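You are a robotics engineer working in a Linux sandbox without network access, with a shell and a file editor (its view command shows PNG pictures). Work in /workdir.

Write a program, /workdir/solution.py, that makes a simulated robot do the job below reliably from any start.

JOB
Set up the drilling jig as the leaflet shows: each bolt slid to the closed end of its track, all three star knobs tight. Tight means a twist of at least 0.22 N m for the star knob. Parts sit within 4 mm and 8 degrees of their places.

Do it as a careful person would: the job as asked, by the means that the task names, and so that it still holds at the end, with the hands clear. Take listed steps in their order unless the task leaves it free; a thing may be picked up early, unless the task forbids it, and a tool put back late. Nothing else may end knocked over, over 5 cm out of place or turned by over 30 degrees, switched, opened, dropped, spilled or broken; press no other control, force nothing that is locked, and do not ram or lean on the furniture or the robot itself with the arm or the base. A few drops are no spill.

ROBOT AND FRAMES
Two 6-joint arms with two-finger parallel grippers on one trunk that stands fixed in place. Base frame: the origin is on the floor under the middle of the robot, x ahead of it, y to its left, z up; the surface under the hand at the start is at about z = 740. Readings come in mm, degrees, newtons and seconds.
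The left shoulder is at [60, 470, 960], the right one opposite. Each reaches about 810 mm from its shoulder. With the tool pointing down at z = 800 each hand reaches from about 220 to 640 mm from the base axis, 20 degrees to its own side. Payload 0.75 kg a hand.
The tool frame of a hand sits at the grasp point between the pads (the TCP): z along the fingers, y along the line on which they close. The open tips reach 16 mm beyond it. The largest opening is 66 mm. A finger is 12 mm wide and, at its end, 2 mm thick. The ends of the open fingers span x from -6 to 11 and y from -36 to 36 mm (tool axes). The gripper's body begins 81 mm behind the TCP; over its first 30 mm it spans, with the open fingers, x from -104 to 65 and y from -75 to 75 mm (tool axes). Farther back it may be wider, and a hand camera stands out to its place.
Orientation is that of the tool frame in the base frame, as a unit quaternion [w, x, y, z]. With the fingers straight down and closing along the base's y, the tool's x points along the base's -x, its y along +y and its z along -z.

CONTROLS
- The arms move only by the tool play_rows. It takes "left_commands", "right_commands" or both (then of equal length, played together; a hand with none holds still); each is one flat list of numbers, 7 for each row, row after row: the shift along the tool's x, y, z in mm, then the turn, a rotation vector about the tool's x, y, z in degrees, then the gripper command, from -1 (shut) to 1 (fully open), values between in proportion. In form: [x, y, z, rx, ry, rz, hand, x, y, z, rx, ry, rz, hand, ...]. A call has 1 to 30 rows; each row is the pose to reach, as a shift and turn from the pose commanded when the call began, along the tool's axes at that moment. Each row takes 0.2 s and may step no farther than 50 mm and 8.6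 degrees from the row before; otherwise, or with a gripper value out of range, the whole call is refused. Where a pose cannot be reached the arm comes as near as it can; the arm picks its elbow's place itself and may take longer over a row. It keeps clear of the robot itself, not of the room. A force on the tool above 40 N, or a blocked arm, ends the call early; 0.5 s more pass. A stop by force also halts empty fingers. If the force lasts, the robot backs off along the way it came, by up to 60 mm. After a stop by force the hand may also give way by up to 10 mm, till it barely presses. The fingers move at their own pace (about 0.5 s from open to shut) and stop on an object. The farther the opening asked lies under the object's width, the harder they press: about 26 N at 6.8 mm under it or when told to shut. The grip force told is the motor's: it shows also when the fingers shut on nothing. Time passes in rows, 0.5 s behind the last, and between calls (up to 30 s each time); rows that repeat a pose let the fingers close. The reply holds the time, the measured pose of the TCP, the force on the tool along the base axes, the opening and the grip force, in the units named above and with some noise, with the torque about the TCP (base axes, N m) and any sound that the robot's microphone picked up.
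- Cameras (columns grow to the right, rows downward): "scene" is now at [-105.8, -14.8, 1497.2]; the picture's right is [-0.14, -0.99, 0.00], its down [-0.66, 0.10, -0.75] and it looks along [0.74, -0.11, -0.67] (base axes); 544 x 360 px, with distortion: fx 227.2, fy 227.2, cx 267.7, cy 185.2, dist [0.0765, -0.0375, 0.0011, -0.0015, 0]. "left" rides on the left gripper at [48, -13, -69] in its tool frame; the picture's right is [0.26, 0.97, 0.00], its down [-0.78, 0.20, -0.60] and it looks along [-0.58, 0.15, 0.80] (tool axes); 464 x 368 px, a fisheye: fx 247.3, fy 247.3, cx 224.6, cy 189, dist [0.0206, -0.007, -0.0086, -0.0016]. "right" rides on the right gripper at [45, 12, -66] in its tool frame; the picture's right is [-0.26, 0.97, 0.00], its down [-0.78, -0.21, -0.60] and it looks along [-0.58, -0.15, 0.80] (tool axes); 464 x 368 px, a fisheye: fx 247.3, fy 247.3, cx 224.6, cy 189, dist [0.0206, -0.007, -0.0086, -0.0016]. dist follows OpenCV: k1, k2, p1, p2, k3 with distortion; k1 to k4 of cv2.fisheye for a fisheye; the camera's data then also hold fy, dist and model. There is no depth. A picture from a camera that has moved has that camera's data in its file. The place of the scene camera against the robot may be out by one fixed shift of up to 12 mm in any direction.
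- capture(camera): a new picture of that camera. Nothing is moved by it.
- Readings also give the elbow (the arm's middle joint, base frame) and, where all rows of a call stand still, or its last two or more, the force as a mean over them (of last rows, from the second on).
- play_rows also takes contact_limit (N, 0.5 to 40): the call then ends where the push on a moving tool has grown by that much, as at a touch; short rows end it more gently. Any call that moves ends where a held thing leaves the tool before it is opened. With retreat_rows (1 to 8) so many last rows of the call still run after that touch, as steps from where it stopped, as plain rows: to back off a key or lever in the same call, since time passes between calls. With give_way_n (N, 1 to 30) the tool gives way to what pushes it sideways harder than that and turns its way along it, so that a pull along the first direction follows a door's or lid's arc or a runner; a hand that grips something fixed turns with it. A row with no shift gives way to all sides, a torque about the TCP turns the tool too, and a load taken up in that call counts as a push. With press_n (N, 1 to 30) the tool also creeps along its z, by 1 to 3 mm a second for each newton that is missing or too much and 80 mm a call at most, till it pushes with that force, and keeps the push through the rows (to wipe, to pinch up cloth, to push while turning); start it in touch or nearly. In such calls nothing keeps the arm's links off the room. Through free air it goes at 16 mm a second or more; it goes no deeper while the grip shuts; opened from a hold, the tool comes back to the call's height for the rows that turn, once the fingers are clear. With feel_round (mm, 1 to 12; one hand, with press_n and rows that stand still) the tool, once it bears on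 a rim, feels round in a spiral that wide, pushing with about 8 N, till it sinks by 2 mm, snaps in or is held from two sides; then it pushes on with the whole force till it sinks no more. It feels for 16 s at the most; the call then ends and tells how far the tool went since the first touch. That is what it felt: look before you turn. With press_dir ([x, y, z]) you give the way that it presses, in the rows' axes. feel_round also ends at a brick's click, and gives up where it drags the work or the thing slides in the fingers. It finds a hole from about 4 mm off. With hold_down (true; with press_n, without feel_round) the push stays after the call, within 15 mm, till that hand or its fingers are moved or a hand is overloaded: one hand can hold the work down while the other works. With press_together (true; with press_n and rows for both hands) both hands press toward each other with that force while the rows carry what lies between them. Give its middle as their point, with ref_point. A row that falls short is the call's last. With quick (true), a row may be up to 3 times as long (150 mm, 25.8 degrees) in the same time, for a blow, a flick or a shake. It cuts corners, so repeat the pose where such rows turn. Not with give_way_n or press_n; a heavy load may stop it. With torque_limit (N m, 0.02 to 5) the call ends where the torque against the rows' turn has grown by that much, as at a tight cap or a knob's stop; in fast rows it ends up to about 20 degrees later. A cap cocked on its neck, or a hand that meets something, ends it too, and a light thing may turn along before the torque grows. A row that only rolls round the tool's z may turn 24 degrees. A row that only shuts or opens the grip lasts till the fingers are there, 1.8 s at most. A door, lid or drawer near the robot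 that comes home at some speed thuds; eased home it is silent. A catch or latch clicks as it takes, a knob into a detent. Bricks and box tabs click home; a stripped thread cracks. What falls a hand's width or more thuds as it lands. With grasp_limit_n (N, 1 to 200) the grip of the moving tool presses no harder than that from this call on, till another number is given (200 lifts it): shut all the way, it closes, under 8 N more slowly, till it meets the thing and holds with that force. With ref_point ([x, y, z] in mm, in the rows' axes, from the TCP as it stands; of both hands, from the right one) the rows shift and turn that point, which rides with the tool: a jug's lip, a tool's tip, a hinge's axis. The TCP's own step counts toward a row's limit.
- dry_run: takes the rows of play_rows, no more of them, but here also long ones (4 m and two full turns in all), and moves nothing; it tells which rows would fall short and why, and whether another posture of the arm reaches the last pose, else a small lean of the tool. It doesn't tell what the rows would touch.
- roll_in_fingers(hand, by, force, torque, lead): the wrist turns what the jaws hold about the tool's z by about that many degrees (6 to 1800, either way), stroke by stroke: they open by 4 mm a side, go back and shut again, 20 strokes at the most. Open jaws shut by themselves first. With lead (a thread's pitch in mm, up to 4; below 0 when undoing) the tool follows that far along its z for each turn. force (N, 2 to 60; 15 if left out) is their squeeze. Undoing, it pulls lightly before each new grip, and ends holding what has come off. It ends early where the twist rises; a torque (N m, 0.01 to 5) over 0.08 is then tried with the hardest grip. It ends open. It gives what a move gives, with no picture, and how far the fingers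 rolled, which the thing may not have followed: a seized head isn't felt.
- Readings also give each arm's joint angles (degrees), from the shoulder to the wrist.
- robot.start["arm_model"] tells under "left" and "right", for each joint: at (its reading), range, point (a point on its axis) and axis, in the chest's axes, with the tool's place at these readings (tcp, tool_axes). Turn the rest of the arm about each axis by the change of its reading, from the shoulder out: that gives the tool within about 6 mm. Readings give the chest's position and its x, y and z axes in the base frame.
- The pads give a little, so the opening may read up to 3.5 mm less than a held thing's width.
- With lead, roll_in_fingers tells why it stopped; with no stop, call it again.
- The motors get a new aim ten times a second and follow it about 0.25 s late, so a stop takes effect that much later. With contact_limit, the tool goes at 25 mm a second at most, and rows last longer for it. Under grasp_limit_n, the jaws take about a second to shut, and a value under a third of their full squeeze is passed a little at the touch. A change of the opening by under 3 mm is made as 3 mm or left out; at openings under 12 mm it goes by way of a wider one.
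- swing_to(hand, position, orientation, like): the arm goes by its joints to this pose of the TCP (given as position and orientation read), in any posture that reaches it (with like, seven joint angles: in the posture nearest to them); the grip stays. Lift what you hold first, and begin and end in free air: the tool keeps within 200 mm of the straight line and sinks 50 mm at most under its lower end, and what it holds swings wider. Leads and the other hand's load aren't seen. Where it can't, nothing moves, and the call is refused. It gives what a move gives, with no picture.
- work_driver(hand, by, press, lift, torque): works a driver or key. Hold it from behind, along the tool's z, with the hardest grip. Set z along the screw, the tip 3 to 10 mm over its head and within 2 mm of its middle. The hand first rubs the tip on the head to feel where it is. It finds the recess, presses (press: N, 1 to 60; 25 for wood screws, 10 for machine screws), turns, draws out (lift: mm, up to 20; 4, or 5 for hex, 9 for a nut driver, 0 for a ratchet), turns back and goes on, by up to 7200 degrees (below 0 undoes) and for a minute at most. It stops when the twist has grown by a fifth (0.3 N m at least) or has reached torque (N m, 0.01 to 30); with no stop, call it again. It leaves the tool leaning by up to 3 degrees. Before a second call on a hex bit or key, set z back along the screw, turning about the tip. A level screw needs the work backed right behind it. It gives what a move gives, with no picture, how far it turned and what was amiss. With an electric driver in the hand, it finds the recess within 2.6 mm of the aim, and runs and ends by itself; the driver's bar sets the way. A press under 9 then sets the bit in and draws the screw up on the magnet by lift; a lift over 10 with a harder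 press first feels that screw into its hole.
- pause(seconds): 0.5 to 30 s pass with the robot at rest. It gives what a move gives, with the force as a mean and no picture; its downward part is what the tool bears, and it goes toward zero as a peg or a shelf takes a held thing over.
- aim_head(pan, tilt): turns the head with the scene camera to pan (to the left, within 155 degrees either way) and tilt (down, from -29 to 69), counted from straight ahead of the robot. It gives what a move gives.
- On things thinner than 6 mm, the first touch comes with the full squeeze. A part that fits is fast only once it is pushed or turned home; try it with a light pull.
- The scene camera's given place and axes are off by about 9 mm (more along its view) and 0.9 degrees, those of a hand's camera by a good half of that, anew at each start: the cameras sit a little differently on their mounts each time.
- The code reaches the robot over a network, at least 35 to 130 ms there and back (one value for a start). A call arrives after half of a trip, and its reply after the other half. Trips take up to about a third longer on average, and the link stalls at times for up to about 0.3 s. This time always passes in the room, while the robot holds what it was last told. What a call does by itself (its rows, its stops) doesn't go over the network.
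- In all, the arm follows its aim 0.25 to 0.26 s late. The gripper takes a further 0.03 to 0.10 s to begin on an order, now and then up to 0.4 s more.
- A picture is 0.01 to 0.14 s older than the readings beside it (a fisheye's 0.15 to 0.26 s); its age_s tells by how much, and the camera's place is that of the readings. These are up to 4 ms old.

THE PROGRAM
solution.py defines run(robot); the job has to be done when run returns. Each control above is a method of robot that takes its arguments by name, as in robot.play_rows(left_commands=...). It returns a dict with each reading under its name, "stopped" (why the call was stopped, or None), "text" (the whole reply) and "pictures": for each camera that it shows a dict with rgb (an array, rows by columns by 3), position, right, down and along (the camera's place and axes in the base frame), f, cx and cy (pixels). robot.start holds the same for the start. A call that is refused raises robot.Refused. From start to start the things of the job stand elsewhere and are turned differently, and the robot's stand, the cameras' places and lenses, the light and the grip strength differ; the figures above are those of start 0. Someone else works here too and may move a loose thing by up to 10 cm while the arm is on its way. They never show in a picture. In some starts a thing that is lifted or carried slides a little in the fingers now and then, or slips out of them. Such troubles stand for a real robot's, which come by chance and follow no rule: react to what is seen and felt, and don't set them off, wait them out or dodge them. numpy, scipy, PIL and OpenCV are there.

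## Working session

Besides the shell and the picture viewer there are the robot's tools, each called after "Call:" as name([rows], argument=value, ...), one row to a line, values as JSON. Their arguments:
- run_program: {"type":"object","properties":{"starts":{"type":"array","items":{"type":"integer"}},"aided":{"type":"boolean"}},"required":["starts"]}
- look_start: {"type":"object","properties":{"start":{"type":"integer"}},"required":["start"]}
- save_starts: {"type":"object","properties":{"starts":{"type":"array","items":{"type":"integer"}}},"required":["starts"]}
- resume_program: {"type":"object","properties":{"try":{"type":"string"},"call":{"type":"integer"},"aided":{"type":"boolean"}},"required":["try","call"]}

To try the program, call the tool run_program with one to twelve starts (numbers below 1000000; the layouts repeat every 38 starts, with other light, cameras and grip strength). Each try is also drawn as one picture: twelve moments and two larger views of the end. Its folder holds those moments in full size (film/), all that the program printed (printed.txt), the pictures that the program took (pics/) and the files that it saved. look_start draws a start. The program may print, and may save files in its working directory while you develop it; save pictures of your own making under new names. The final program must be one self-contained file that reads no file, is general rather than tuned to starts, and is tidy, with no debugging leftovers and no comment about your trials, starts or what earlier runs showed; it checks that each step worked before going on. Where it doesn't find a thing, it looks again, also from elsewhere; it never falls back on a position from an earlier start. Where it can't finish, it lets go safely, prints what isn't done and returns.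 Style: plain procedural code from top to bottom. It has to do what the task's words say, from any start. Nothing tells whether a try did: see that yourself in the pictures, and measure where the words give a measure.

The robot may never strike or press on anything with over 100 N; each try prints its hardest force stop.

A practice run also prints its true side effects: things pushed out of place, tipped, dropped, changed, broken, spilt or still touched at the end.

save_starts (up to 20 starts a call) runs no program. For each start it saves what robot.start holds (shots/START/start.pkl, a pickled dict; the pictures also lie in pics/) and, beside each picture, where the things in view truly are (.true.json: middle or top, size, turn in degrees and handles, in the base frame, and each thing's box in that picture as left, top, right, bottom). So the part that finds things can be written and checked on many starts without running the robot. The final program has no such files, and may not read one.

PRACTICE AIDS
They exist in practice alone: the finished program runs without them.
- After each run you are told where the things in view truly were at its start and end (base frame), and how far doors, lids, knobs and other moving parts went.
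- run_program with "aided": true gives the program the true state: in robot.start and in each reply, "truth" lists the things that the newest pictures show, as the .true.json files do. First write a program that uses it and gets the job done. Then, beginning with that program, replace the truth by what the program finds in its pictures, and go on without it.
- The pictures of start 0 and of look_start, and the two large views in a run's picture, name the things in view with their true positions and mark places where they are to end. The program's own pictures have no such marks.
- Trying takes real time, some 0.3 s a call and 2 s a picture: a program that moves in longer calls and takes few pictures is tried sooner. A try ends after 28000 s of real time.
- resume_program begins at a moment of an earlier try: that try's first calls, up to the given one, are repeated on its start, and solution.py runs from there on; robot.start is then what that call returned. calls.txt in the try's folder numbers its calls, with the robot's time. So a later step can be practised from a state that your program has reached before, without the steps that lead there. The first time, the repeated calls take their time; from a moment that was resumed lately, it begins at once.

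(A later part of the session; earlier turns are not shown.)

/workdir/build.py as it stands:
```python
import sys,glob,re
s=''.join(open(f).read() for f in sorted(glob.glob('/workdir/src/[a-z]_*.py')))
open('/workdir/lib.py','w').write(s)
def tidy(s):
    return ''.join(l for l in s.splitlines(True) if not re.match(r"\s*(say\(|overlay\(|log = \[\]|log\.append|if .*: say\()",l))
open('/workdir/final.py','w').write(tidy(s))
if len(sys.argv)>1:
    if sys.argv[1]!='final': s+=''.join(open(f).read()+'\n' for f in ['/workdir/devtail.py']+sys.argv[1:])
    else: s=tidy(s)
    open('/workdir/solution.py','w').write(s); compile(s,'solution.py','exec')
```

```bash
cd /workdir && python build.py final && wc final.py solution.py && sed -n 1,520p final.py
```

```text
  2418  15601 118369 final.py
  2418  15601 118369 solution.py
  4836  31202 236738 total
"""Set up the drilling jig: insert, two bolts, fence, two knobs, third bolt, stop, third knob.

Lengths are in mm and angles in degrees. A pose is a 4 x 4 matrix in the room's frame.
"""
import cv2
import numpy as np
from numpy.linalg import inv, norm
from scipy.optimize import least_squares
from scipy.spatial import ConvexHull
from scipy.spatial.transform import Rotation

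TABLE = 740.0
SIDES = {'left': 1, 'right': -1}
UP = np.array([0.0, 0.0, 1.0])
DOWN = np.diag([-1.0, 1.0, -1.0, 1.0])


class Trouble(Exception):
    """A step did not go as planned."""


# ---------------------------------------------------------------- poses

def shift(x=0.0, y=0.0, z=0.0):
    pose = np.eye(4)
    pose[:3, 3] = x, y, z
    return pose


def turn(axis, degrees):
    i, j = {'x': (1, 2), 'y': (2, 0), 'z': (0, 1)}[axis]
    pose = np.eye(4)
    pose[i, i] = pose[j, j] = np.cos(np.radians(degrees))
    pose[j, i] = np.sin(np.radians(degrees))
    pose[i, j] = -pose[j, i]
    return pose


def nudge(step):
    """The pose given by a shift and a rotation vector."""
    pose = shift(*step[:3])
    pose[:3, :3] = cv2.Rodrigues(np.radians(np.asarray(step[3:], float)))[0]
    return pose


def gap(start, end):
    """Shift and rotation vector from one pose to another, along the first one's axes."""
    step = inv(start) @ end
    return np.r_[step[:3, 3], Rotation.from_matrix(step[:3, :3]).as_rotvec(degrees=True)]


def between(start, end, count):
    """Evenly spaced poses along the straight way, without the first."""
    step = gap(start, end)
    return [start @ nudge(step * k / count) for k in range(1, count + 1)]


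def apply(pose, points):
    return np.asarray(points, float) @ np.swapaxes(pose[..., :3, :3], -1, -2) + pose[..., None, :3, 3]


def spot(pose, x=0.0, y=0.0, z=0.0):
    return pose[..., :3, :] @ np.array([x, y, z, 1.0])


def unit(vectors):
    return vectors / (norm(vectors, axis=-1, keepdims=True) + 1e-9)


def heading(pose):
    return np.degrees(np.arctan2(pose[..., 1, 0], pose[..., 0, 0]))


def tilt(pose):
    return np.degrees(np.arccos(np.clip(pose[..., 2, 2], -1, 1)))


def wrap(angle, period=360.0):
    return (angle + period / 2) % period - period / 2


def flat(x, y, yaw, z=TABLE):
    return shift(x, y, z) @ turn('z', yaw)


def lattice(*axes):
    return np.stack(np.meshgrid(*axes, indexing='ij'), -1).reshape(-1, len(axes)).astype(float)


def span(half, step):
    return np.arange(-half, half + step / 2, step)


# ---------------------------------------------------------------- arm kinematics

ELBOW_OFFSET, UPPER_ARM, FOREARM, HAND, TRUNK_FRONT = 59.5, 300.0, 300.0, 199.75, 225.0
JOINT_LOW = np.array([-120, -60, 33, -150, 14, -168])
JOINT_HIGH = np.array([120, 68, 150, 150, 116, 168])


def shoulder(side):
    return np.array([60.0, 470.0 * SIDES[side], 960.0])


def forward(side, q):
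    """The tool's pose at six joint angles."""
    return (shift(*shoulder(side)) @ turn('z', q[0]) @ turn('y', q[1]) @ shift(ELBOW_OFFSET, 0, UPPER_ARM)
            @ turn('y', q[2]) @ shift(z=FOREARM) @ turn('z', q[3]) @ turn('y', q[4]) @ turn('z', q[5])
            @ shift(z=HAND))


def inverse(side, poses):
    """The joint angles for one tool pose or a stack of them; out of reach the elbow comes out straight."""
    x, y, z = np.moveaxis(spot(poses, z=-HAND) - shoulder(side), -1, 0)
    upper, out = np.hypot(ELBOW_OFFSET, UPPER_ARM), np.hypot(x, y)
    far, slope, swing = np.hypot(out, z), np.arctan2(out, z), np.arctan2(y, x)
    lift = slope - np.arccos(np.clip((upper ** 2 + far ** 2 - FOREARM ** 2) / (2 * upper * far), -1, 1))
    lift -= np.arctan2(ELBOW_OFFSET, UPPER_ARM)
    pitch = slope + np.arccos(np.clip((FOREARM ** 2 + far ** 2 - upper ** 2) / (2 * FOREARM * far), -1, 1))
    cs, ss, cp, sp = np.cos(swing), np.sin(swing), np.cos(pitch), np.sin(pitch)
    axes = np.array([[cs * cp, ss * cp, -sp], [-ss, cs, 0 * cs], [cs * sp, ss * sp, cp]])
    wrist = np.einsum('ik...,...kj->ij...', axes, poses[..., :3, :3])
    return np.degrees(np.stack([swing, lift, pitch - lift, np.arctan2(wrist[1, 2], wrist[0, 2]),
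                                np.arccos(np.clip(wrist[2, 2], -1, 1)), np.arctan2(wrist[2, 1], -wrist[2, 0])], -1))


def true_pose(side, errors, q):
    """The tool's pose once six joint offsets and a shift of the shoulder are allowed for."""
    return shift(*errors[6:]) @ forward(side, q + errors[:6])


def joints_for(arm, poses):
    return inverse(arm['side'], shift(*-arm['errors'][6:]) @ poses) - arm['errors'][:6]


def strain(arm, poses):
    """How awkward tool poses are for an arm: 0 is easy, infinite is out of reach.

    A stretched elbow and a hand near the trunk are worst.
    """
    q = joints_for(arm, poses)
    from_trunk = np.minimum(spot(poses, z=-60)[..., :1], spot(poses, z=-HAND)[..., :1]) - TRUNK_FRONT
    margin = np.concatenate([np.minimum(q - JOINT_LOW, JOINT_HIGH - q), from_trunk], -1)
    cost = np.maximum(1 - margin / [10, 6, 20, 70, 20, 40, 55], 0) ** 2 @ [1, 1, 6, 1, 1, 1, 8]
    return np.where((margin > 0).all(-1), cost, np.inf)


# ---------------------------------------------------------------- shapes
# A shape is a set of points on edges. Each has the edge's direction, the side on which the colour
# named by its tint lies, and the normals of the two faces that meet there (zero for a plain line).
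# Convex bodies tell what is hidden and where there is no room.

BRIGHT, DARK, ANY = (1, 0, 0), (-1, 0, 0), (0, 0, 0)
WOOD, YELLOW, SLATE, PAPER, RED = (0.5, 1.2, 0), (0.15, 1.5, 0), (-0.4, -1, 0), (0.5, -1, 0), (0, 0, 1.2)


def line(start, end, inward, tint, count, faces=((0, 0, 0), (0, 0, 0))):
    start, end = np.array(start, float), np.array(end, float)
    return [np.r_[start + (end - start) * (k + 0.5) / count, (end - start) / count, inward, tint, np.ravel(faces)]
            for k in range(count)]


def circle(radius, count=24, x=0.0, y=0.0):
    angles = np.arange(count) * 2 * np.pi / count
    return np.c_[x + radius * np.cos(angles), y + radius * np.sin(angles)]


def rectangle(x0, x1, y0, y1):
    return np.array([[x0, y0], [x1, y0], [x1, y1], [x0, y1]], float)


def outward(outline):
    sides = np.roll(outline, -1, 0) - outline
    return unit(np.c_[sides[:, 1], -sides[:, 0], np.zeros(len(outline))])


def ring(outline, z, tint):
    """A painted outline, counter-clockwise, with the tint inside."""
    return [row for a, b, normal in zip(outline, np.roll(outline, -1, 0), outward(outline))
            for row in line([*a, z], [*b, z], -normal, tint, int(np.ceil(norm(b - a) / 3)))]


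def prism(outline, z0, z1, tint, spacing, rims=(-1, 1)):
    """The edges of a counter-clockwise outline drawn out along z; rims names the ends that show."""
    rows, normals = [], outward(outline)
    for k, (a, b) in enumerate(zip(outline, np.roll(outline, -1, 0))):
        for end in rims:
            z, faces = z1 if end > 0 else z0, np.array([normals[k], end * UP])
            rows += line([*a, z], [*b, z], -faces.sum(0), tint, int(np.ceil(norm(b - a) / spacing)), faces)
        faces = normals[[k - 1, k]]
        rows += line([*a, z0], [*a, z1], -faces.sum(0), tint, int(np.ceil((z1 - z0) / spacing)), faces)
    return rows


def stack(outline, *heights):
    return np.concatenate([np.c_[outline, np.full(len(outline), z)] for z in heights])


def box(x0, x1, y0, y1, z0, z1):
    return stack(rectangle(x0, x1, y0, y1), z0, z1)


def convex(points, tint, spacing):
    """The edges of the convex body around some points."""
    hull, rows = ConvexHull(points), []
    for k, (corners, neighbours) in enumerate(zip(hull.simplices, hull.neighbors)):
        for opposite, other in enumerate(neighbours):
            faces = hull.equations[[k, other], :3]
            if other > k and faces[0] @ faces[1] < 0.9999:
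                a, b = points[np.delete(corners, opposite)]
                rows += line(a, b, -faces.sum(0), tint, int(np.ceil(norm(b - a) / spacing)), faces)
    return rows


def shape(rows, bodies=(), creases=0.0, frame=np.eye(4)):
    rows = np.array(rows).reshape(-1, 6, 3)
    turned, bodies = rows @ frame[:3, :3].T, [apply(frame, body) for body in bodies]
    return {'at': turned[:, 0] + frame[:3, 3], 'along': turned[:, 1], 'inward': unit(turned[:, 2]),
            'tint': rows[:, 3], 'faces': turned[:, 4:], 'creases': creases, 'bodies': bodies,
            'solids': [np.unique(ConvexHull(body).equations.round(5) + 0.0, axis=0) for body in bodies]}


def joined(first, second):
    return {key: np.r_[value, second[key]] if isinstance(value, np.ndarray) else value + second[key] for key, value in first.items()}


BASE_TOP, TRACK_X, TRACK_END, TRACK_DEPTH = 26.0, 100.0, 78.0, 8.0
POCKET, POCKET_HALF, POCKET_DEPTH = (19.7, -42.3), 25.4, 10.3
FENCE_TOP, FLANGE_TOP, FENCE_TRACK, FENCE_END, FENCE_HOLE = 32.0, 18.0, -25.2, -50.0, 20.6
BOLT_LENGTH, KNOB_HEIGHT, STOP_PLATE, INSERT_THICK, BOARD_TOP = 40.0, 37.0, 18.0, 10.3, 9.0
BOLT_Y, THIRD_BOLT_X = TRACK_END - 10.5, FENCE_END + 10.5
SEATS = {'fence': shift(0, BOLT_Y - FENCE_HOLE, BASE_TOP)}
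SEATS['stop'] = SEATS['fence'] @ shift(THIRD_BOLT_X, FENCE_TRACK, FENCE_TOP)


def base_shape():
    """The plywood base: x along its length, y toward the closed ends of the tracks."""
    (px, py), half, notch, gate, top = POCKET, POCKET_HALF, 44.8, 13.9, BASE_TOP
    rows = line([-150, 100, top], [150, 100, top], [0, -1, 0], BRIGHT, 75)
    for a, b in ((-150, -112), (-88, 88), (112, 150)):
        rows += line([a, -100, top], [b, -100, top], [0, 1, 0], BRIGHT, (b - a) // 4)
    for s in (-1, 1):
        rows += line([s * 150, -100, top], [s * 150, 100, top], [-s, 0, 0], BRIGHT, 50)
        rows += line([s * TRACK_X - 4.3, TRACK_END, top], [s * TRACK_X + 4.3, TRACK_END, top], [0, 1, 0], BRIGHT, 4)
        rows += line([px - half, py + s * half, top], [px + half, py + s * half, top], [0, s, 0], BRIGHT, 16)
        rows += line([px + s * notch, py - gate, top], [px + s * notch, py + gate, top], [s, 0, 0], BRIGHT, 10)
        for k in (-1, 1):
            x = k * TRACK_X
            rows += line([x + s * 9.5, -98, top], [x + s * 9.5, TRACK_END, top], [s, 0, 0], YELLOW, 45)
            rows += line([x + s * 4.3, -90, top], [x + s * 4.3, TRACK_END, top], [s, 0, 0], ANY, 30)
            corner = [px + s * half, py + k * gate, top]
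            rows += line(corner, [px + s * half, py + k * half, top], [s, 0, 0], BRIGHT, 4)
            rows += line(corner, [px + s * notch, py + k * gate, top], [0, k, 0], BRIGHT, 6)
    return shape(rows, [box(-150, 150, -100, 100, 0, top)])


def fence_shape(frame=np.eye(4)):
    """The fence: x toward the open end of its track, y toward the flange."""
    front, wall, back, top, low = -40.5, -10.0, 40.5, FENCE_TOP, FLANGE_TOP
    rows = line([-150, front, top], [150, front, top], [0, 1, 0], BRIGHT, 75)
    rows += line([-150, wall, top], [150, wall, top], [0, -1, 0], BRIGHT, 75)
    rows += line([-150, wall, low], [150, wall, low], [0, 1, 0], BRIGHT, 75)
    rows += line([-150, back, low], [150, back, low], [0, -1, 0], BRIGHT, 75)
    rows += line([-150, front, top], [-150, wall, top], [1, 0, 0], BRIGHT, 10)
    rows += line([FENCE_END, FENCE_TRACK - 4.3, top], [FENCE_END, FENCE_TRACK + 4.3, top], [-1, 0, 0], BRIGHT, 4)
    for s in (-1, 1):
        rows += line([s * 150, wall, low], [s * 150, back, low], [-s, 0, 0], BRIGHT, 15)
        rows += line([150, FENCE_TRACK + s * 9.5, top], [150, FENCE_TRACK + s * 15.2, top], [-1, 0, 0], BRIGHT, 3)
        rows += line([FENCE_END, FENCE_TRACK + s * 9.5, top], [148, FENCE_TRACK + s * 9.5, top], [0, s, 0], WOOD, 50)
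        rows += line([FENCE_END, FENCE_TRACK + s * 4.3, top], [140, FENCE_TRACK + s * 4.3, top], [0, s, 0], ANY, 30)
        rows += ring(circle(4.7, 16, s * TRACK_X, FENCE_HOLE), low, DARK)
    return shape(rows, [box(-150, 150, wall - 1, back, 0, low), box(-150, 150, front, wall, 0, top)], frame=frame)


def bolt_shape():
    """A bolt that stands on its head, which is longest along y."""
    head = np.r_[box(-6, 6, -7, 7, 0, 4.6), box(-3.5, 3.5, -11, 11, 0.6, 3.6)]
    shank = np.r_[stack(circle(4, 16), 3.6, BOLT_LENGTH - 1.2), stack(circle(2.8, 16), BOLT_LENGTH)]
    return shape(convex(head, ANY, 1.5) + convex(shank, ANY, 1.5), [head, shank], 0.3)


def ends_of(model):
    """The edges of a shape that run across its z."""
    keep = np.abs(unit(model['along'])[:, 2]) < 0.5
    return {key: value[keep] if isinstance(value, np.ndarray) else value for key, value in model.items()}


def knob_shape():
    """A star knob on its hub, with a lobe along x."""
    star = circle(1, 60) * (17.15 + 2.7 * np.cos(np.arange(60) * np.pi / 5))[:, None]
    hub, neck = circle(9.8, 20), 22.2
    rows = prism(star, neck, KNOB_HEIGHT, DARK, 2.5) + prism(hub, 0, neck, DARK, 2.5, (-1,))
    rows += ring(circle(7.3), KNOB_HEIGHT, BRIGHT)
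    lobes = [star[np.r_[k - 3:k + 4, k - 33:k - 26]] for k in (0, 10, 20)]
    bodies = [stack(outline, neck, KNOB_HEIGHT) for outline in lobes + [star[5::10]]]
    return shape(rows, [stack(hub, 0, neck + 1)] + bodies, 0.15)


def stop_shape():
    """The stop, from the middle of its hole's lower end; its leg hangs down on the -y side."""
    profile = np.array([[16, 0], [16, STOP_PLATE], [-29.3, STOP_PLATE], [-29.3, -30], [-15.4, -30], [-15.4, 0]])
    frame = turn('z', 90) @ turn('x', 90)
    rows = prism(profile, -18, 18, RED, 2.5)
    for z in (0, STOP_PLATE):
        rows += [np.r_[np.reshape(row[:9], (3, 3)).dot(frame[:3, :3]).ravel(), row[9:]] for row in ring(circle(4.6, 16), z, DARK)]
    return shape(rows, [box(-29.3, 16, 0, STOP_PLATE, -18, 18), box(-29.3, -15.4, -30, STOP_PLATE, -18, 18)], 0.3, frame)


def insert_shape():
    body = box(-25, 25, -25, 25, 0, INSERT_THICK)
    return shape(convex(body, ANY, 2.5), [body], 0.6)


def board_shape(half_x, half_y, *blocks):
    body = box(-half_x, half_x, -half_y, half_y, 0, BOARD_TOP)
    return shape(convex(body, SLATE, 5), [body, *blocks])


def leaflet_shape():
    sheet = np.array([[-210, -96, 2], [210, -96, 2], [210, 38, 265], [-210, 38, 265]])
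    rows = [row for a, b in zip(sheet, np.roll(sheet, -1, 0)) for row in line(a, b, sheet.mean(0) - (a + b) / 2, PAPER, 60)]
    return dict(shape(rows), bodies=[box(-220, 220, z / 2 - 125, 100, 0, z) for z in range(30, 300, 40)])


def finger_shape(width, frame):
    """The outline of the two fingers near their tips, in the given frame."""
    rows = []
    for s in (-1, 1):
        y = s * width / 2
        rows += line([-1, y + s * 0.13, 14.7], [-24.6, y + s * 6.65, -50.7], [1, 0, 0], DARK, 30)
        rows += line([0.5, y, 16], [8.5, y, 16], [0, 0, -1], DARK, 8)
        rows += line([9.7, y + s * 1.57, 15], [15.8, y + s * 15.2, -15.7], [-1, 0, -1], DARK, 20)
    return shape(rows, frame=frame)


# ---------------------------------------------------------------- the gripper and the parts

FULL_WIDTH, PAD_X = 66.0, 3.5
BASE, BOLT_ENDS = base_shape(), ends_of(bolt_shape())
FIXTURES = {'knob board': board_shape(70, 110), 'fence board': board_shape(100, 155, box(26, 78, 52, 86, 0, 43)),
            'leaflet': leaflet_shape()}


def gripper_outline():
    """Points on the outside of the shut gripper: x, y, z, the way it opens, and how coarse the points are there."""
    sections = ((16, -1.5, 9, 2.5), (11, -3, 10, 4.5), (6, -5, 11, 7), (0, -7, 12.5, 10), (-8, -9, 14, 13),
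                (-18, -12, 16, 18), (-30, -17, 20, 30), (-42, -22, 24, 40))
    fingers = [(x, s * y, z, s, z < 0) for z, back, front, thick in sections for x in (back, (back + front) / 2, front)
               for y in (0, thick) for s in (-1, 1) if y or x != (back + front) / 2]
    body = np.r_[lattice([35, 58], [-28, 0, 28], [-56]), lattice([-100, -60, -20, 20, 60], span(70, 35), [-76])]
    return np.r_[np.array(fingers, float), np.c_[body, np.zeros(len(body)), np.full(len(body), 2)]]


GRIPPER = gripper_outline()


def gripper_points(width):
    return GRIPPER[:, :3] + np.multiply.outer(width, np.outer(GRIPPER[:, 3], [0, 0.5, 0]))


def pinches(point, azimuths, pitches, depth, width, cost=0.0):
    """Grips on a point of a part, which lies between the fingers at that depth along the tool's z.

    A grip with a cost serves only to move or turn the part, not to fit it.
    """
    return [(shift(*point) @ turn('z', azimuth) @ turn('y', pitch) @ DOWN @ shift(-PAD_X, 0, -depth), width, cost)
            for azimuth in azimuths for pitch in pitches]


def grounded(corners, way):
    """The pose of a part that is turned in some way and touches the ground, with its middle over the origin."""
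    return shift(*-spot(way, *(corners.min(0) + corners.max(0)) / 2)[:2], -apply(way, corners)[:, 2].min()) @ way


def kind_of(model, symmetry, rests, grips):
    """All about one kind of part.

    A rest is a way to lie, the turn after which that looks the same again, and the cost of laying the part so.
    """
    corners = np.concatenate(model['bodies'])
    middle = (corners.min(0) + corners.max(0)) / 2
    rests = [(grounded(corners, way), period, cost) for way, period, cost in rests]
    poses, widths, costs = map(np.array, zip(*grips))
    return dict(model, corners=corners, middle=middle, rests=rests, grips=poses, widths=widths, costs=costs,
                twins=np.array([turn('z', angle) for angle in range(0, 360, symmetry)]))


def both_ways(*angles):
    return [sign * angle for angle in angles for sign in (-1, 1)]


UPRIGHT = np.eye(4)
KINDS = {
    'insert': kind_of(insert_shape(), 90, [(UPRIGHT, 90, 0), (turn('x', 90), 180, 9)],
                      pinches((0, 0, 7), [0], span(30, 10), 12, 50)
                      + pinches((0, 0, 7), [0], both_ways(38, 46), 13, 50, 0.3)),
    'bolt': kind_of(bolt_shape(), 180, [(UPRIGHT, 180, 0), (turn('y', 93.5), 360, 1), (turn('x', 101), 360, 3)],
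                    pinches((0, 0, 24), span(10, 10), range(-30, 21, 10), 7, 8)
                    + pinches((0, 0, 26), range(0, 180, 20), span(36, 18), 7, 8, 0.3)
                    + pinches((0, 0, 24), (0, 90), both_ways(42, 48, 55, 62, 75, 90, 110, 128), 13, 8, 0.3)),
    'fence': kind_of(fence_shape(), 360, [(UPRIGHT, 360, 0)],
                     pinches((0, FENCE_TRACK, 27), (0, 180), span(30, 10), 9, 30.5)),
    'knob': kind_of(knob_shape(), 60, [(UPRIGHT, 60, 0), (turn('x', 180), 60, 0.5), (turn('x', 90), 360, 0.5),
                                       (turn('x', 70), 360, 1), (turn('y', 68), 360, 9)],
                    [(shift(z=35) @ DOWN, 33, 0)]
                    + pinches((0, 0, 29), [0], both_ways(15, 25, 35, 42, 49, 70, 90), 9, 33, 0.2)
                    + pinches((0, 0, 29), [30], both_ways(25, 35, 45), 9, 39.7, 1)
                    + pinches((0, 0, 11), (0, 30), both_ways(90, 115, 125, 133, 140, 160, 180), 10, 19.6, 0.3)),
    'stop': kind_of(stop_shape(), 360, [(turn('x', -44), 360, 0), (turn('x', 90), 360, 0.5), (turn('y', 90), 360, 0.5),
                                        (turn('y', -90), 360, 0.5), (turn('x', 180), 360, 1)],
                    pinches((0, -17, 9), (90, 270), range(-180, 180, 9), 9, 36)
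                    + pinches((0, -6.6, 9), (0, 180), range(-180, 180, 10), 10, 45.3)
                    + pinches((0, -22.3, -14), (90, 270), range(-180, 180, 15), 10, 36, 1.5)
                    + pinches((0, 5, 9), (90, 270), range(-180, 180, 15), 10, 36, 1.5))}

PUSH_OPENING = 36.0
PUSHES = np.array([shift(0, -4, TRACK_DEPTH + 5 + abs(pitch) / 12) @ turn('z', yaw) @ turn('x', lean) @ turn('y', pitch)
                   @ turn('z', 90 - 90 * s) @ DOWN @ shift(-PAD_X, s * PUSH_OPENING / 2, -16)
                   for yaw in span(20, 10) for lean in (2, 10, 20) for pitch in span(36, 12) for s in (-1, 1)])


def centre(part):
    return spot(part['pose'], *KINDS[part['kind']]['middle'])


def resting(kind, step):
    """Every way in which a part can lie at the origin, turned in steps, and the cost of each."""
    ways = [(turn('z', yaw) @ way, cost) for way, period, cost in KINDS[kind]['rests'] for yaw in range(0, period, step)]
    return tuple(map(np.array, zip(*ways)))


# ---------------------------------------------------------------- pictures and fitting

CHANNELS = np.array([[1 / 3, 1 / 3, 1 / 3], [0.5, 0.5, -1], [1, -1, 0]], np.float32)


def given_place(picture):
    """The camera's pose as the robot reports it."""
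    pose = shift(*picture['position'])
    u, _, v = np.linalg.svd(np.array([picture['right'], picture['down'], picture['along']]).T)
    pose[:3, :3] = u @ v
    return pose


def project(view, points):
    """Pixels of points given in the camera's frame."""
    x, y, z = np.moveaxis(points, -1, 0)
    k = [float(c) for c in view['dist']]
    if view['model'] == 'fisheye':
        r = np.sqrt(x * x + y * y) + 1e-6
        angle = np.minimum(np.arctan2(r, z), 1.35)
        a2 = angle * angle
        scale = angle * (1 + a2 * (k[0] + a2 * (k[1] + a2 * (k[2] + a2 * k[3])))) / r
        u, v = x * scale, y * scale
    else:
        a, b = x / z, y / z
        r2 = np.minimum(a * a + b * b, 3)
        scale = 1 + r2 * (k[0] + r2 * (k[1] + r2 * k[4]))
        u = a * scale + 2 * k[2] * a * b + k[3] * (r2 + 2 * a * a)
        v = b * scale + k[2] * (r2 + 2 * b * b) + 2 * k[3] * a * b
    return np.stack([view['f'] * u + view['cx'], view['fy'] * v + view['cy']], -1)


def pixels(view, points):
    return project(view, apply(inv(view['eye']), points))


def sample(image, uv):
    return cv2.remap(image, np.ascontiguousarray(uv, np.float32), None, cv2.INTER_LINEAR)


def develop(picture, eye):
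    """A view: the picture with its camera's pose, its brightness, yellow and red, their slopes, and where glare hides edges."""
    view = {key: picture[key] for key in ('rgb', 'f', 'fy', 'cx', 'cy', 'dist', 'model')}
    image = cv2.GaussianBlur(picture['rgb'].astype(np.float32), (0, 0), 0.7)
    level = 8 * (cv2.GaussianBlur(image, (0, 0), 3) + 25)
    view['slopes'] = [cv2.Sobel(image, cv2.CV_32F, a, 1 - a) / level @ CHANNELS.T for a in (1, 0)]
    view['tone'] = np.log(image + 25) @ CHANNELS.T
    view['legible'] = np.where(cv2.erode(picture['rgb'][..., 1], np.ones((3, 3), np.uint8)) > 246, 0.2, 1).astype(np.float32)
    view['eye'] = eye
    view['free'] = np.zeros(image.shape[:2], np.float32)
    view['free'][2:-2, 2:-2] = 1
    if view['model'] == 'fisheye':
        v, u = np.indices(image.shape[:2])
        view['free'][np.hypot(u - view['cx'], v - view['cy']) > 248] = 0
    return view


def mask_fingers(view, mount, width):
    outline = np.array([[-45, 12, -100], [-26, 6, -50], [-2, -0.6, 16.8], [10.5, -0.6, 16.8], [17, 14, -15],
                        [24, 45, -42], [40, 130, -70], [-45, 130, -100]], float)
    dense = np.concatenate([np.linspace(a, b, 12) for a, b in zip(outline, np.roll(outline, -1, 0))])
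    for s in (-1, 1):
        uv = project(view, apply(inv(mount), (dense + [0, width / 2, 0]) * [1, s, 1]))
        cv2.fillPoly(view['free'], [np.round(uv).astype(np.int32)], 0)


def blocked(points, rays, length, solids):
    """Whether the rays from the points run through one of the solids within that length."""
    hit = np.zeros(len(points), bool)
    for planes in solids:
        rate = rays @ planes[:, :3].T
        reach = -(points @ planes[:, :3].T + planes[:, 3] + 0.25) / np.where(np.abs(rate) < 1e-9, 1e-9, rate)
        enter = np.where(rate <= -1e-9, reach, 0).max(1)
        hit |= np.maximum(enter, 0) < np.minimum(np.where(rate > -1e-9, reach, 1e9).min(1), length)
    return hit


def showing(view, model, pose, screens=()):
    """The edge points of a shape that a camera can see: place, direction across, tint and length."""
    eye = spot(inv(pose) @ view['eye'])
    facing = np.einsum('mfk,mk->mf', model['faces'], eye - model['at'])
    crease = (facing > 0).all(1)
    sharp = (model['faces'][:, 0] * model['faces'][:, 1]).sum(1) < 0.5
    keep = np.nonzero(~(facing < 0).all(1) & (~crease | sharp))[0]
    at, crease, plain = model['at'][keep], crease[keep], ~model['faces'][keep].any((1, 2))
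    far = norm(eye - at, axis=1)
    rays = (eye - at) / far[:, None]
    crease |= ~plain & blocked(at, -rays, 1e3, model['solids'])
    across = np.cross(model['along'][keep], rays)
```

```bash
cd /workdir && sed -n 520,1020p final.py
```

```text
    across = np.cross(model['along'][keep], rays)
    length = norm(across, axis=1) * view['f'] / far
    across = unit(across) * np.where((across * model['inward'][keep]).sum(1) < 0, -1, 1)[:, None]
    weight = np.minimum(length / 4, 1.5) * np.where(crease, model['creases'], 1)
    seen = (weight > 0) & ~blocked(at, rays, far, model['solids'] + [planes @ pose for planes in screens])
    return at[seen], across[seen], (model['tint'][keep] * ~crease[:, None])[seen], weight[seen]


def trace(view, uv, normals, tints, reach):
    """For each point, how far along its normal the likeliest edge lies, and how clear that edge is."""
    steps = span(np.ceil(2 * reach) / 2 + 0.5, 0.5)
    probes = uv[:, None] + steps[:, None] * normals[:, None]
    du, dv = (sample(slope, probes) for slope in view['slopes'])
    nu, nv = normals[:, 0, None, None], normals[:, 1, None, None]
    over, along, signed = du * nu + dv * nv, dv * nu - du * nv, tints.any(1)[:, None]
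    rise = np.where(signed, (over * tints[:, None]).sum(2), norm(over, axis=2))
    skew = np.where(signed, np.abs((along * tints[:, None]).sum(2)), norm(along, axis=2))
    strength = np.maximum(rise - 1.2 * skew, 0) * (sample(view['free'], probes) > 0.5)
    peak = (rise[:, 1:-1] >= rise[:, :-2]) & (rise[:, 1:-1] > rise[:, 2:])
    merit = peak * (strength / (strength + 0.06))[:, 1:-1] * np.exp(-(steps[1:-1] / reach) ** 2)
    row, k = np.arange(len(uv)), merit.argmax(1) + 1
    a, b, c = rise[row, k - 1], rise[row, k], rise[row, k + 1]
    offset = steps[k] + 0.5 * np.clip(0.5 * (a - c) / np.minimum(a - 2 * b + c, -1e-9), -0.5, 0.5)
    found = (strength[row, k] * (merit.max(1) > 0)) ** 2
    return offset, found / (found + 0.025 ** 2)


def refine(views, model, pose, spread, reaches=(8, 5, 3, 2, 2), expected=None, screens=()):
    """Fit a shape to the edges in some views.

    The pose is believed to lie within spread (mm and degrees along its own axes) of the expected one.
    The result holds the pose, the fit's information and the share of the edges that was found, on the
    whole, in the worst parts of the outline, and of the edges across its x and y.
    """
    expected = pose if expected is None else expected
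    prior = np.diag(1 / np.square(spread)) if np.ndim(spread) == 1 else spread
    for reach in reaches:
        rows = [np.zeros((0, 10))]
        for view in views:
            at, across, tints, weight = showing(view, model, pose, screens)
            camera = inv(view['eye']) @ pose
            uv = project(view, apply(camera, at))
            free = sample(view['free'], uv[None])[0] > 0.9 if len(at) else []
            if not np.any(free):
                continue
            at, across, tints, uv = at[free], across[free], tints[free], uv[free]
            weight = weight[free] * sample(view['legible'], uv[None])[0]
            rates = np.stack([project(view, apply(camera, at + 0.05 * e)) - uv for e in np.eye(3)], 1) / 0.05
            sight = unit(at - spot(inv(camera)))
            tangent = unit(np.einsum('mk,mku->mu', np.cross(across, sight), rates))
            normals = tangent[:, ::-1] * [1, -1]
            pull = np.einsum('mku,mu->mk', rates, normals)
            sign = np.sign((pull * across).sum(1))[:, None]
            offset, clear = trace(view, uv, normals * sign, tints, reach)
            bearing = np.arctan2(*(uv - uv.mean(0)).T)
            rows.append(np.c_[pull * sign, np.radians(np.cross(at, pull * sign)), offset, clear, weight, bearing])
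        rows = np.concatenate(rows)
        slope, (offset, clear, weight, bearing) = rows[:, :6], rows[:, 6:].T
        step, home = np.zeros(6), gap(pose, expected)
        for scale in np.geomspace(reach / 2, max(0.35, reach / 8), 6):
            trust = weight * clear / (1 + ((slope @ step - offset) / scale) ** 2) / max(scale, 0.5) ** 2 / 8
            information = slope.T @ (slope * trust[:, None])
            step = np.linalg.solve(information + prior, slope.T @ (trust * offset) + prior @ home)
        pose = pose @ nudge(step)
    found, order = weight * clear * np.exp(-(slope @ step - offset) ** 2), np.argsort(bearing)
    sector = (7.999 * np.cumsum(weight[order]) / (weight.sum() + 1e-9)).astype(int)
    shares = np.sort(np.bincount(sector, found[order], 8)) * 8 / (weight.sum() + 2)
    return {'pose': pose, 'information': information, 'found': found.sum(), 'match': shares.mean(), 'all round': shares[:3].mean(),
            'across': found @ slope[:, :2] ** 2 / (weight @ slope[:, :2] ** 2 + 4)}


def belief(pose, point, spread, frame=np.eye(4)):
    """How firmly a pose is believed, from the spread of one of its points and of its attitude along a frame's axes."""
    axes, lever = frame[:3, :3].T @ pose[:3, :3], np.radians(np.cross(np.eye(3), point)).T
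    rates = np.block([[axes, axes @ lever], [np.zeros((3, 3)), axes]]) / np.array(spread, float)[:, None]
    return rates.T @ rates


def sweep(views, model, poses, shifts, width, count, screens=()):
    """Score each pose at each shift by the contrast across its edges; return the best few that differ."""
    scores = np.zeros((len(poses), len(shifts)))
    for score, pose in zip(scores, poses):
        seen = np.zeros(len(shifts))
        total = 0.0
        for view in views:
            at, across, tints, weight = showing(view, model, pose, screens)
            if not len(at):
                continue
            chosen = np.searchsorted(np.cumsum(weight), (np.arange(48) + 0.5) / 48 * weight.sum())
            at, across, tints = at[chosen], across[chosen], tints[chosen].astype(np.float32)
            camera = inv(view['eye'])
            probes = apply(camera @ pose, np.r_[at + width * across, at - width * across]).astype(np.float32)
            uv = project(view, probes + (shifts @ camera[:3, :3].T).astype(np.float32)[:, None])
            tone, free = sample(view['tone'], uv), sample(view['free'], uv)
            step, free = tone[:, :48] - tone[:, 48:], free[:, :48] * free[:, 48:]
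            rise = np.where(tints.any(1), np.einsum('smk,mk->sm', step, tints),
                            np.sqrt(np.einsum('smk,smk->sm', step, step)) - 0.04)
            score += (free * rise / (np.abs(rise) + 0.12)).sum(1)
            seen += free.sum(1)
            total += 48
        score /= np.maximum(seen, 0.5 * total + 1)
    best, origins = [], np.array([pose[:3, 3] for pose in poses])[:, None] + shifts
    turns = np.array([pose[:3, :3].ravel() for pose in poses])
    for _ in range(count):
        p, s = np.unravel_index(scores.argmax(), scores.shape)
        best.append((scores[p, s], shift(*shifts[s]) @ poses[p]))
        alike = norm(turns - turns[p], axis=1) < 0.6
        scores[alike[:, None] & (norm(origins - origins[p, s], axis=2) < 3 * width)] = -1
    return best


def merit(fit):
    """How good a fit is; one that has slid along its long edges counts less."""
    return 0.75 * fit['match'] + 0.25 * fit['across'].min()


def search(views, model, poses, shifts, width, spread, count=4, reaches=(10, 6, 4, 3, 2, 2), screens=()):
    """The best fit of a shape that starts from one of many coarse guesses."""
    return max((refine(views, model, pose, spread, reaches, screens=screens)
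                for _, pose in sweep(views, model, poses, shifts, width, count, screens)), key=merit)


# ---------------------------------------------------------------- moving an arm

FRICTION = np.array([0.25, 0.6, 0.4, 0.03, 0.03, 0.08])
MOST_SAG = np.array([3, 5, 5, 3, 4, 1])
ROLL_END = 172.5


def read_pose(reply, side):
    w, x, y, z = reply[side + '_orientation']
    pose = shift(*reply[side + '_position'])
    pose[:3, :3] = Rotation.from_quat([x, y, z, w]).as_matrix()
    return pose


def new_arm(robot, side):
    pose = read_pose(robot.start, side)
    q = inverse(side, pose)
    return {'robot': robot, 'side': side, 'errors': np.zeros(9), 'command': pose, 'q': q, 'aim': q,
            'way': np.zeros(6), 'sag': np.zeros(6), 'friction': FRICTION.copy(), 'opening': FULL_WIDTH,
            'width': robot.start[side + '_width'], 'reply': robot.start, 'load': None, 'mount': None, 'adrift': False,
            'given_mount': inv(pose) @ given_place(robot.start['pictures'][side])}


def tool(arm):
    return true_pose(arm['side'], arm['errors'], arm['q'])


def aimed(arm):
    """Where the tool would be if nothing held it back."""
    return true_pose(arm['side'], arm['errors'], arm['aim'])


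def note(arm, reply):
    arm['reply'], arm['width'] = reply, reply[arm['side'] + '_width']
    arm['q'] = inverse(arm['side'], read_pose(reply, arm['side']))


def resume(arm):
    """After a stop the command is where the arm is, but for a roll that shows at the next free move."""
    arm.update(aim=arm['q'], way=np.zeros(6), sag=np.zeros(6), command=forward(arm['side'], arm['q']), adrift=True)


def drive(arm, path, free=True, pace=(45.0, 8.0), rest=0, **options):
    """Play a path of joint angles, leading each joint by what its sag and friction will hold back.

    In free air the lag that remains at the end corrects the estimates of both.
    """
    side, before, old_way = arm['side'], arm['q'], arm['way']
    poses = [arm['command']]
    for q in path:
        q = np.r_[q[:5], np.clip(arm['aim'][5] + wrap(q[5] - arm['aim'][5]), -ROLL_END, ROLL_END)]
        arm['way'] = np.where(np.abs(q - arm['aim']) > 0.01, np.sign(q - arm['aim']), arm['way'])
        arm['aim'] = q
        pose = forward(side, q + arm['sag'] + arm['way'] * arm['friction'])
        step = gap(poses[-1], pose)
        poses += between(poses[-1], pose, 1 + int(max(norm(step[:3]) / pace[0], norm(step[3:]) / pace[1])))
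    poses = poses[1:] + poses[-1:] * rest
    for first in range(0, len(poses), 30):
        rows = [[*gap(arm['command'], pose), 2 * arm['opening'] / FULL_WIDTH - 1] for pose in poses[first:first + 30]]
        reply = arm['robot'].play_rows(**{side + '_commands': [float(v) for v in np.ravel(rows)]}, **options)
        arm['command'] = poses[first:first + 30][-1]
        note(arm, reply)
        if reply['stopped']:
            resume(arm)
            if 'torque_limit' in options and 'torque' in reply['stopped']:
                return
            raise Trouble(f"the {side} arm was stopped ({reply['stopped']})")
        if 'out of reach' in reply['text']:
            short = gap(aimed(arm), tool(arm))
            resume(arm)
            if norm(short / [15, 15, 15, 8, 8, 25]) > 1:
                raise Trouble(f'the {side} arm fell short')
            return
    if free:
        if arm['adrift']:
            arm['command'] = arm['command'] @ turn('z', arm['q'][5] - arm['aim'][5])
            arm.update(aim=np.r_[arm['aim'][:5], arm['q'][5]], adrift=False)
        if norm(gap(aimed(arm), tool(arm)) / [40, 40, 40, 9, 9, 9]) > 1:
            resume(arm)
            raise Trouble(f'the {side} arm did not get where it was sent')
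        late = np.clip(arm['aim'] - arm['q'], -2, 2)
        turned_back = (arm['way'] * old_way < 0) & (norm((arm['q'] - before)[:3]) < 4)
        share = 0.35 * turned_back * np.clip(late, -0.5, 0.5)
        arm['friction'] = np.clip(arm['friction'] + share * arm['way'], 0.5 * FRICTION, 1.7 * FRICTION)
        arm['sag'] = np.clip(arm['sag'] + late - share, -MOST_SAG, MOST_SAG)
        arm['aim'] = arm['q']


def glide(arm, goal, step=15.0, **options):
    """Move the tool along a straight line."""
    start = aimed(arm)
    way = gap(start, goal)
    path = between(start, goal, 1 + int(max(norm(way[:3]) / step, norm(way[3:]) / 6)))
    drive(arm, joints_for(arm, np.array(path)), **options)


def settle(arm, goal, point=(0, 0, 0), within=(2.0, 4.0)):
    """Bring a point that rides with the tool near to where the goal pose has it, sideways and in height."""
    for _ in range(4):
        now = tool(arm)
        miss, askew = spot(goal, *point) - spot(now, *point), norm(gap(now, goal)[3:])
        if norm(miss[:2]) < within[0] and abs(miss[2]) < within[1] and askew < 1.2:
            break
        q = joints_for(arm, goal)
        drive(arm, [np.where(np.abs(q - arm['q']) > [0.08, 0.15, 0.2, 0.25, 0.25, 0.25], q, arm['q'])])


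def offset(pose, goal, point):
    """How far a point that rides with a pose is from where the goal has it, and the turn, along the room's axes."""
    return np.r_[spot(pose, *point) - spot(goal, *point), goal[:3, :3] @ gap(goal, pose)[3:]]


def ease(arm, way, step=3.0, free=False, **options):
    """Shift the tool's aim by a short way along the room's axes."""
    glide(arm, shift(*way) @ aimed(arm), step, free=free, **options)


def wrist_turns(arm, point, moves):
    """The turns of the joints that shift a point of the tool by x and y and turn it about the upright, with the wrist alone."""
    now = tool(arm)
    rates = [offset(true_pose(arm['side'], arm['errors'], arm['q'] + step), now, point)[[0, 1, 5]] for step in np.eye(6)[3:]]
    return np.array(moves) @ inv(rates) @ np.eye(6)[3:]


def swivel(arm, point, moves):
    """Make small moves with the wrist, which does not stick."""
    drive(arm, arm['aim'] + wrist_turns(arm, point, moves), free=False)


def slack(arm):
    """Where the tool would be if nothing held its wrist back."""
    return true_pose(arm['side'], arm['errors'], np.r_[arm['q'][:3], arm['aim'][3:]])


def feed(arm, point, way, moves, **options):
    """Shift the tool's aim by a short way while the wrist makes small moves."""
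    path = joints_for(arm, np.array(between(aimed(arm), shift(*way) @ aimed(arm), len(moves))))
    drive(arm, path + wrist_turns(arm, point, moves), free=False, **options)


def trim(arm, goal, point, tries=3):
    """Line a point of the tool up with a pose, at whatever height it is."""
    for _ in range(tries):
        off = offset(tool(arm), goal, point)
        if norm(off[:2]) < 0.4 and abs(off[5]) < 0.3:
            break
        swivel(arm, point, [-off[[0, 1, 5]]])


def poise(arm, goal, point):
    """Come straight down on a pose, so that the joints are set for going on downward."""
    if joints_for(arm, goal)[2] < JOINT_LOW[2] - 8:
        raise Trouble(f"the work is too far for the {arm['side']} arm")
    glide(arm, shift(z=10) @ goal, step=8, rest=1)
    settle(arm, shift(z=10) @ goal, point)
    ease(arm, -offset(tool(arm), goal, point)[2] * UP, free=True)
    trim(arm, goal, point, 1)
    if norm(offset(tool(arm), goal, point)[:3]) > 18:
        raise Trouble(f"the {arm['side']} hand is held back")


def pressing(arm, point):
    """How far under a point of the tool its aim lies; each millimetre makes about two newtons."""
    return offset(tool(arm), aimed(arm), point)[2]


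def lower(arm, goal, point, height):
    """Come down to a height over the goal in ever shorter steps, or until the tool is held up."""
    for _ in range(12):
        over = offset(tool(arm), goal, point)[2] - height
        if over < 0.3 or pressing(arm, point) > 3.5:
            break
        ease(arm, -min(0.25 + 0.5 * over, 2.5) * UP)


def relieve(arm):
    """Take the lead off the large joints, so that they stay where they are when the fingers open."""
    arm.update(aim=np.r_[arm['q'][:3], arm['aim'][3:]], way=arm['way'] * [0, 0, 0, 1, 1, 1])
    drive(arm, [arm['aim']], free=False)


def roll(arm, angle, speed=21.0, **options):
    """Turn the last joint alone to an angle; return the twist that the tool meets there."""
    drive(arm, np.linspace(arm['aim'], np.r_[arm['aim'][:5], angle], 2 + int(abs(angle - arm['aim'][5]) / 110))[1:],
          free=False, pace=(45.0, speed), **options)
    return arm['reply'][arm['side'] + '_ft_torque'][2]


def reachable(arm, pose):
    """The pose, drawn in toward the shoulder if the wrist could not get that far."""
    wrist = spot(pose, z=-HAND) - shoulder(arm['side']) - arm['errors'][6:]
    excess = norm(wrist[:2]) - np.sqrt(595.0 ** 2 - wrist[2] ** 2)
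    return shift(*-max(excess, 0) * unit(wrist[:2])) @ pose


def sweep_of(arm, start, goal):
    """The tool's poses when the joints turn evenly from one pose to another."""
    first, last = joints_for(arm, np.array([start, goal]))
    count = 2 + int(max(np.abs(last - first).max() / 7, norm(spot(goal) - spot(start)) / 30))
    return np.array([true_pose(arm['side'], arm['errors'], q) for q in np.linspace(first, last, count + 1)])


def travel(arm, goal, height, **options):
    """Go up to a height, over to the goal by the joints, and down to it."""
    start = tool(arm)
    ends = [reachable(arm, shift(z=max(height - pose[2, 3], 0)) @ pose) for pose in (start, goal)]
    path = between(start, ends[0], 1 + int(norm(spot(ends[0]) - spot(start)) / 20))
    way = sweep_of(arm, *ends)
    for pose, level in zip(way[1:], np.linspace(ends[0][2, 3], ends[1][2, 3], len(way))[1:]):
        path.append(reachable(arm, shift(z=max(level - pose[2, 3], 0)) @ pose))
    path += between(ends[1], goal, 1 + int(norm(spot(ends[1]) - spot(goal)) / 20))
    path = joints_for(arm, np.array(path))
    path[:, 3:] = np.clip(path[:, 3:], JOINT_LOW[3:] - 4, JOINT_HIGH[3:] + 4)
    drive(arm, path, **options)


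def set_fingers(arm, opening):
    if opening == arm['opening'] and abs(arm['width'] - opening) < 2:
        return
    arm['opening'] = float(opening)
    row = [0.0] * 6 + [2 * arm['opening'] / FULL_WIDTH - 1]
    note(arm, arm['robot'].play_rows(**{arm['side'] + '_commands': row}, grasp_limit_n=200))


def park(arm):
    home = shift(330, 470 * SIDES[arm['side']], 960) @ DOWN
    if norm(spot(tool(arm)) - spot(home)) > 40:
        travel(arm, home, 930)


def snap(arm):
    """A view from the hand's camera."""
    side = arm['side']
    picture = arm['robot'].capture(camera=side)['pictures'][side]
    arm['q'] = inverse(side, given_place(picture) @ inv(arm['given_mount']))
    view = develop(picture, None if arm['mount'] is None else tool(arm) @ arm['mount'])
    view['q'], view['tool'] = arm['q'], tool(arm)
    if arm['mount'] is not None:
        mask_fingers(view, arm['mount'], arm['width'])
    return view


# ---------------------------------------------------------------- calibration

ATTITUDES = np.array([turn('z', toward) @ turn('y', -lean) @ turn('z', roll - toward) @ DOWN
                      for lean in (0, 15, 30, 45) for toward in range(0, 360 if lean else 1, 30)
                      for roll in range(0, 360, 15)])


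def find_mount(arm):
    """Find where the hand's camera sits from the outline of the fingers in its picture."""
    s = SIDES[arm['side']]
    usual = shift(48, -12.5 * s, -68.5)
    u, _, v = np.linalg.svd([[0.256 * s, -0.7765, -0.5765], [0.967, 0.2065 * s, 0.152 * s], [0, -0.596, 0.803]])
    usual[:3, :3] = u @ v
    arm['mount'] = None
    view = dict(snap(arm), eye=np.eye(4))
    model = finger_shape(arm['width'], inv(usual))
    fit = max((refine([view], model, shift(*guess), [3, 3, 7, 0.3, 0.3, 0.3], (20, 15, 10, 6, 4, 3, 3), np.eye(4))
               for guess in lattice(span(4, 4), span(4, 4), span(15, 6))), key=lambda fit: fit['match'])
    arm['mount'] = usual @ inv(fit['pose'])
    return fit['match'] > 0.72


def viewpoints(arm, point, distance, floor):
    """Tool poses above a floor that show the point between the finger tips, with their strain."""
    camera = spot(arm['mount'])
    seen = camera + distance * unit(np.array([12, 0, 16]) - camera)
    poses = ATTITUDES.copy()
    poses[:, :3, 3] = point - spot(ATTITUDES, *seen)
    cost = strain(arm, poses)
    lowest = apply(poses, gripper_points(FULL_WIDTH))[..., 2].min(1)
    good = np.isfinite(cost) & (lowest > floor)
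    return poses[good], cost[good]


def look_over(cell):
    picture = cell['robot'].capture(camera='scene')['pictures']['scene']
    return develop(picture, given_place(picture))


def in_scene(view, model, middle, yaws):
    """Roughly where a large thing lies, in the scene camera's view."""
    poses = [flat(*middle[:2], yaw, middle[2]) for yaw in yaws]
    return search([view], model, poses, lattice(span(176, 8), span(256, 8), [0]), 6, [20, 20, 3, 0.5, 0.5, 8], 6,
                  (4, 3, 2, 1.5))


def solve_errors(cell):
    """Joint offsets and shoulder shifts of both arms that best explain all sightings of the base."""
    sides = list(SIDES)

    def residuals(x):
        errors, place = x[:18].reshape(2, 9), x[18:]
        misses = [weight @ gap(true_pose(side, errors[sides.index(side)], q) @ seen, flat(*place))
                  for side, q, seen, weight in cell['sightings']]
        return np.r_[np.ravel(misses), (errors / np.repeat([2.5, 8], [6, 3])).ravel(), (place - cell['rough base']) / [25, 25, 3]]

    start = np.r_[np.ravel([cell[side]['errors'] for side in sides]), cell['rough base']]
    x = least_squares(residuals, start, loss='soft_l1', f_scale=2, max_nfev=30).x
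    for side, errors in zip(sides, x[:18].reshape(2, 9)):
        cell[side]['errors'] = errors
    cell['base'] = flat(*x[-3:])


def sight_base(cell, arm, rough):
    """Look at the base and let the sighting correct the arm's model."""
    view = snap(arm)
    if rough:
        poses = [cell['base'] @ turn('z', flip + yaw) for flip in (0, 180) for yaw in span(9, 3)]
        fit = search([view], BASE, poses, lattice(span(84, 6), span(84, 6), span(30, 15)), 5,
                     [20, 20, 20, 5, 5, 5], 10, (20, 14, 10, 6, 4, 3, 2, 2))
    else:
        poses = [cell['base'] @ turn('z', yaw) for yaw in span(4, 2)]
        fit = search([view], BASE, poses, lattice(span(21, 3), span(21, 3), span(12, 6)), 3,
                     [10, 10, 10, 3, 3, 3], 5, (14, 10, 6, 4, 3, 2, 2))
    if fit['match'] < 0.55:
        return False
    if gap(cell['base'], fit['pose'])[5] ** 2 > 90 ** 2:
        cell['rough base'][2] += 180
    doubt = inv(fit['information'] + 1e-3 * np.eye(6)) + np.diag(np.repeat([0.6, 0.2], 3) ** 2)
    cell['sightings'].append((arm['side'], view['q'], inv(view['tool']) @ fit['pose'], np.linalg.cholesky(inv(doubt)).T))
    solve_errors(cell)
    return True


def calibrate(cell, arm, count):
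    """Sight the base from postures that differ as much as they can."""
    used = [q for side, q, *_ in cell['sightings'] if side == arm['side']]
    tried = list(used)
    for _ in range(count + 3):
        options = [viewpoints(arm, spot(cell['base'], z=BASE_TOP), distance, TABLE + 80) for distance in (175, 240)]
        poses, cost = (np.concatenate(column) for column in zip(*options))
        cost += 0.03 * np.maximum(apply(poses, gripper_points(FULL_WIDTH))[..., 0].max(1) - cell['base'][0, 3] - 60, 0)
        q = joints_for(arm, poses)
        if used:
            cost -= np.min([norm((q - old) / [20, 25, 30, 50, 30, 150], axis=1) for old in tried], 0)
        else:
            cost += np.abs(q[:, [3, 5]]).sum(1) / 60 + sum(norm(q - old, axis=1) < 25 for old in tried)
        travel(arm, poses[cost.argmin()], TABLE + 130, rest=2)
        tried.append(arm['q'])
        if sight_base(cell, arm, len(used) < 2):
            used.append(arm['q'])
            count -= 1
            if not count:
                return
    raise Trouble('the base was not recognised')


# ---------------------------------------------------------------- what lies where

CELL, MAP_ORIGIN, MAP_SIZE = 2.0, np.array([100.0, -760.0]), (420, 760)
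COUNTS = {'insert': 1, 'bolt': 3, 'fence': 1, 'knob': 3, 'stop': 1}
GRAIN = {'insert': 4.0, 'bolt': 2.0, 'fence': 4.0, 'knob': 3.0, 'stop': 3.5}
CONVINCING = {'insert': 0.36, 'bolt': 0.2, 'fence': 0.36, 'knob': 0.32, 'stop': 0.4}


def cells(points):
    return np.clip(np.round((points[..., :2] - MAP_ORIGIN) / CELL), 0, np.subtract(MAP_SIZE, 1)).astype(np.int32)


def height_at(heights, points):
    index = cells(np.asarray(points))
    return heights[index[..., 0], index[..., 1]]


def footprint(points):
    layer = np.zeros(MAP_SIZE, np.uint8)
    return cv2.fillConvexPoly(layer, cv2.convexHull(np.ascontiguousarray(cells(points)[:, ::-1])), 1) > 0


def widen(heights, radius):
    return cv2.dilate(heights, cv2.getStructuringElement(cv2.MORPH_ELLIPSE, (2 * int(radius / CELL) + 1,) * 2))


def height_map(cell, parts, with_base=True):
    """The height of the table, the fixtures, the base and some parts, seen from above."""
    heights = np.full(MAP_SIZE, TABLE, np.float32)
    if with_base:
```

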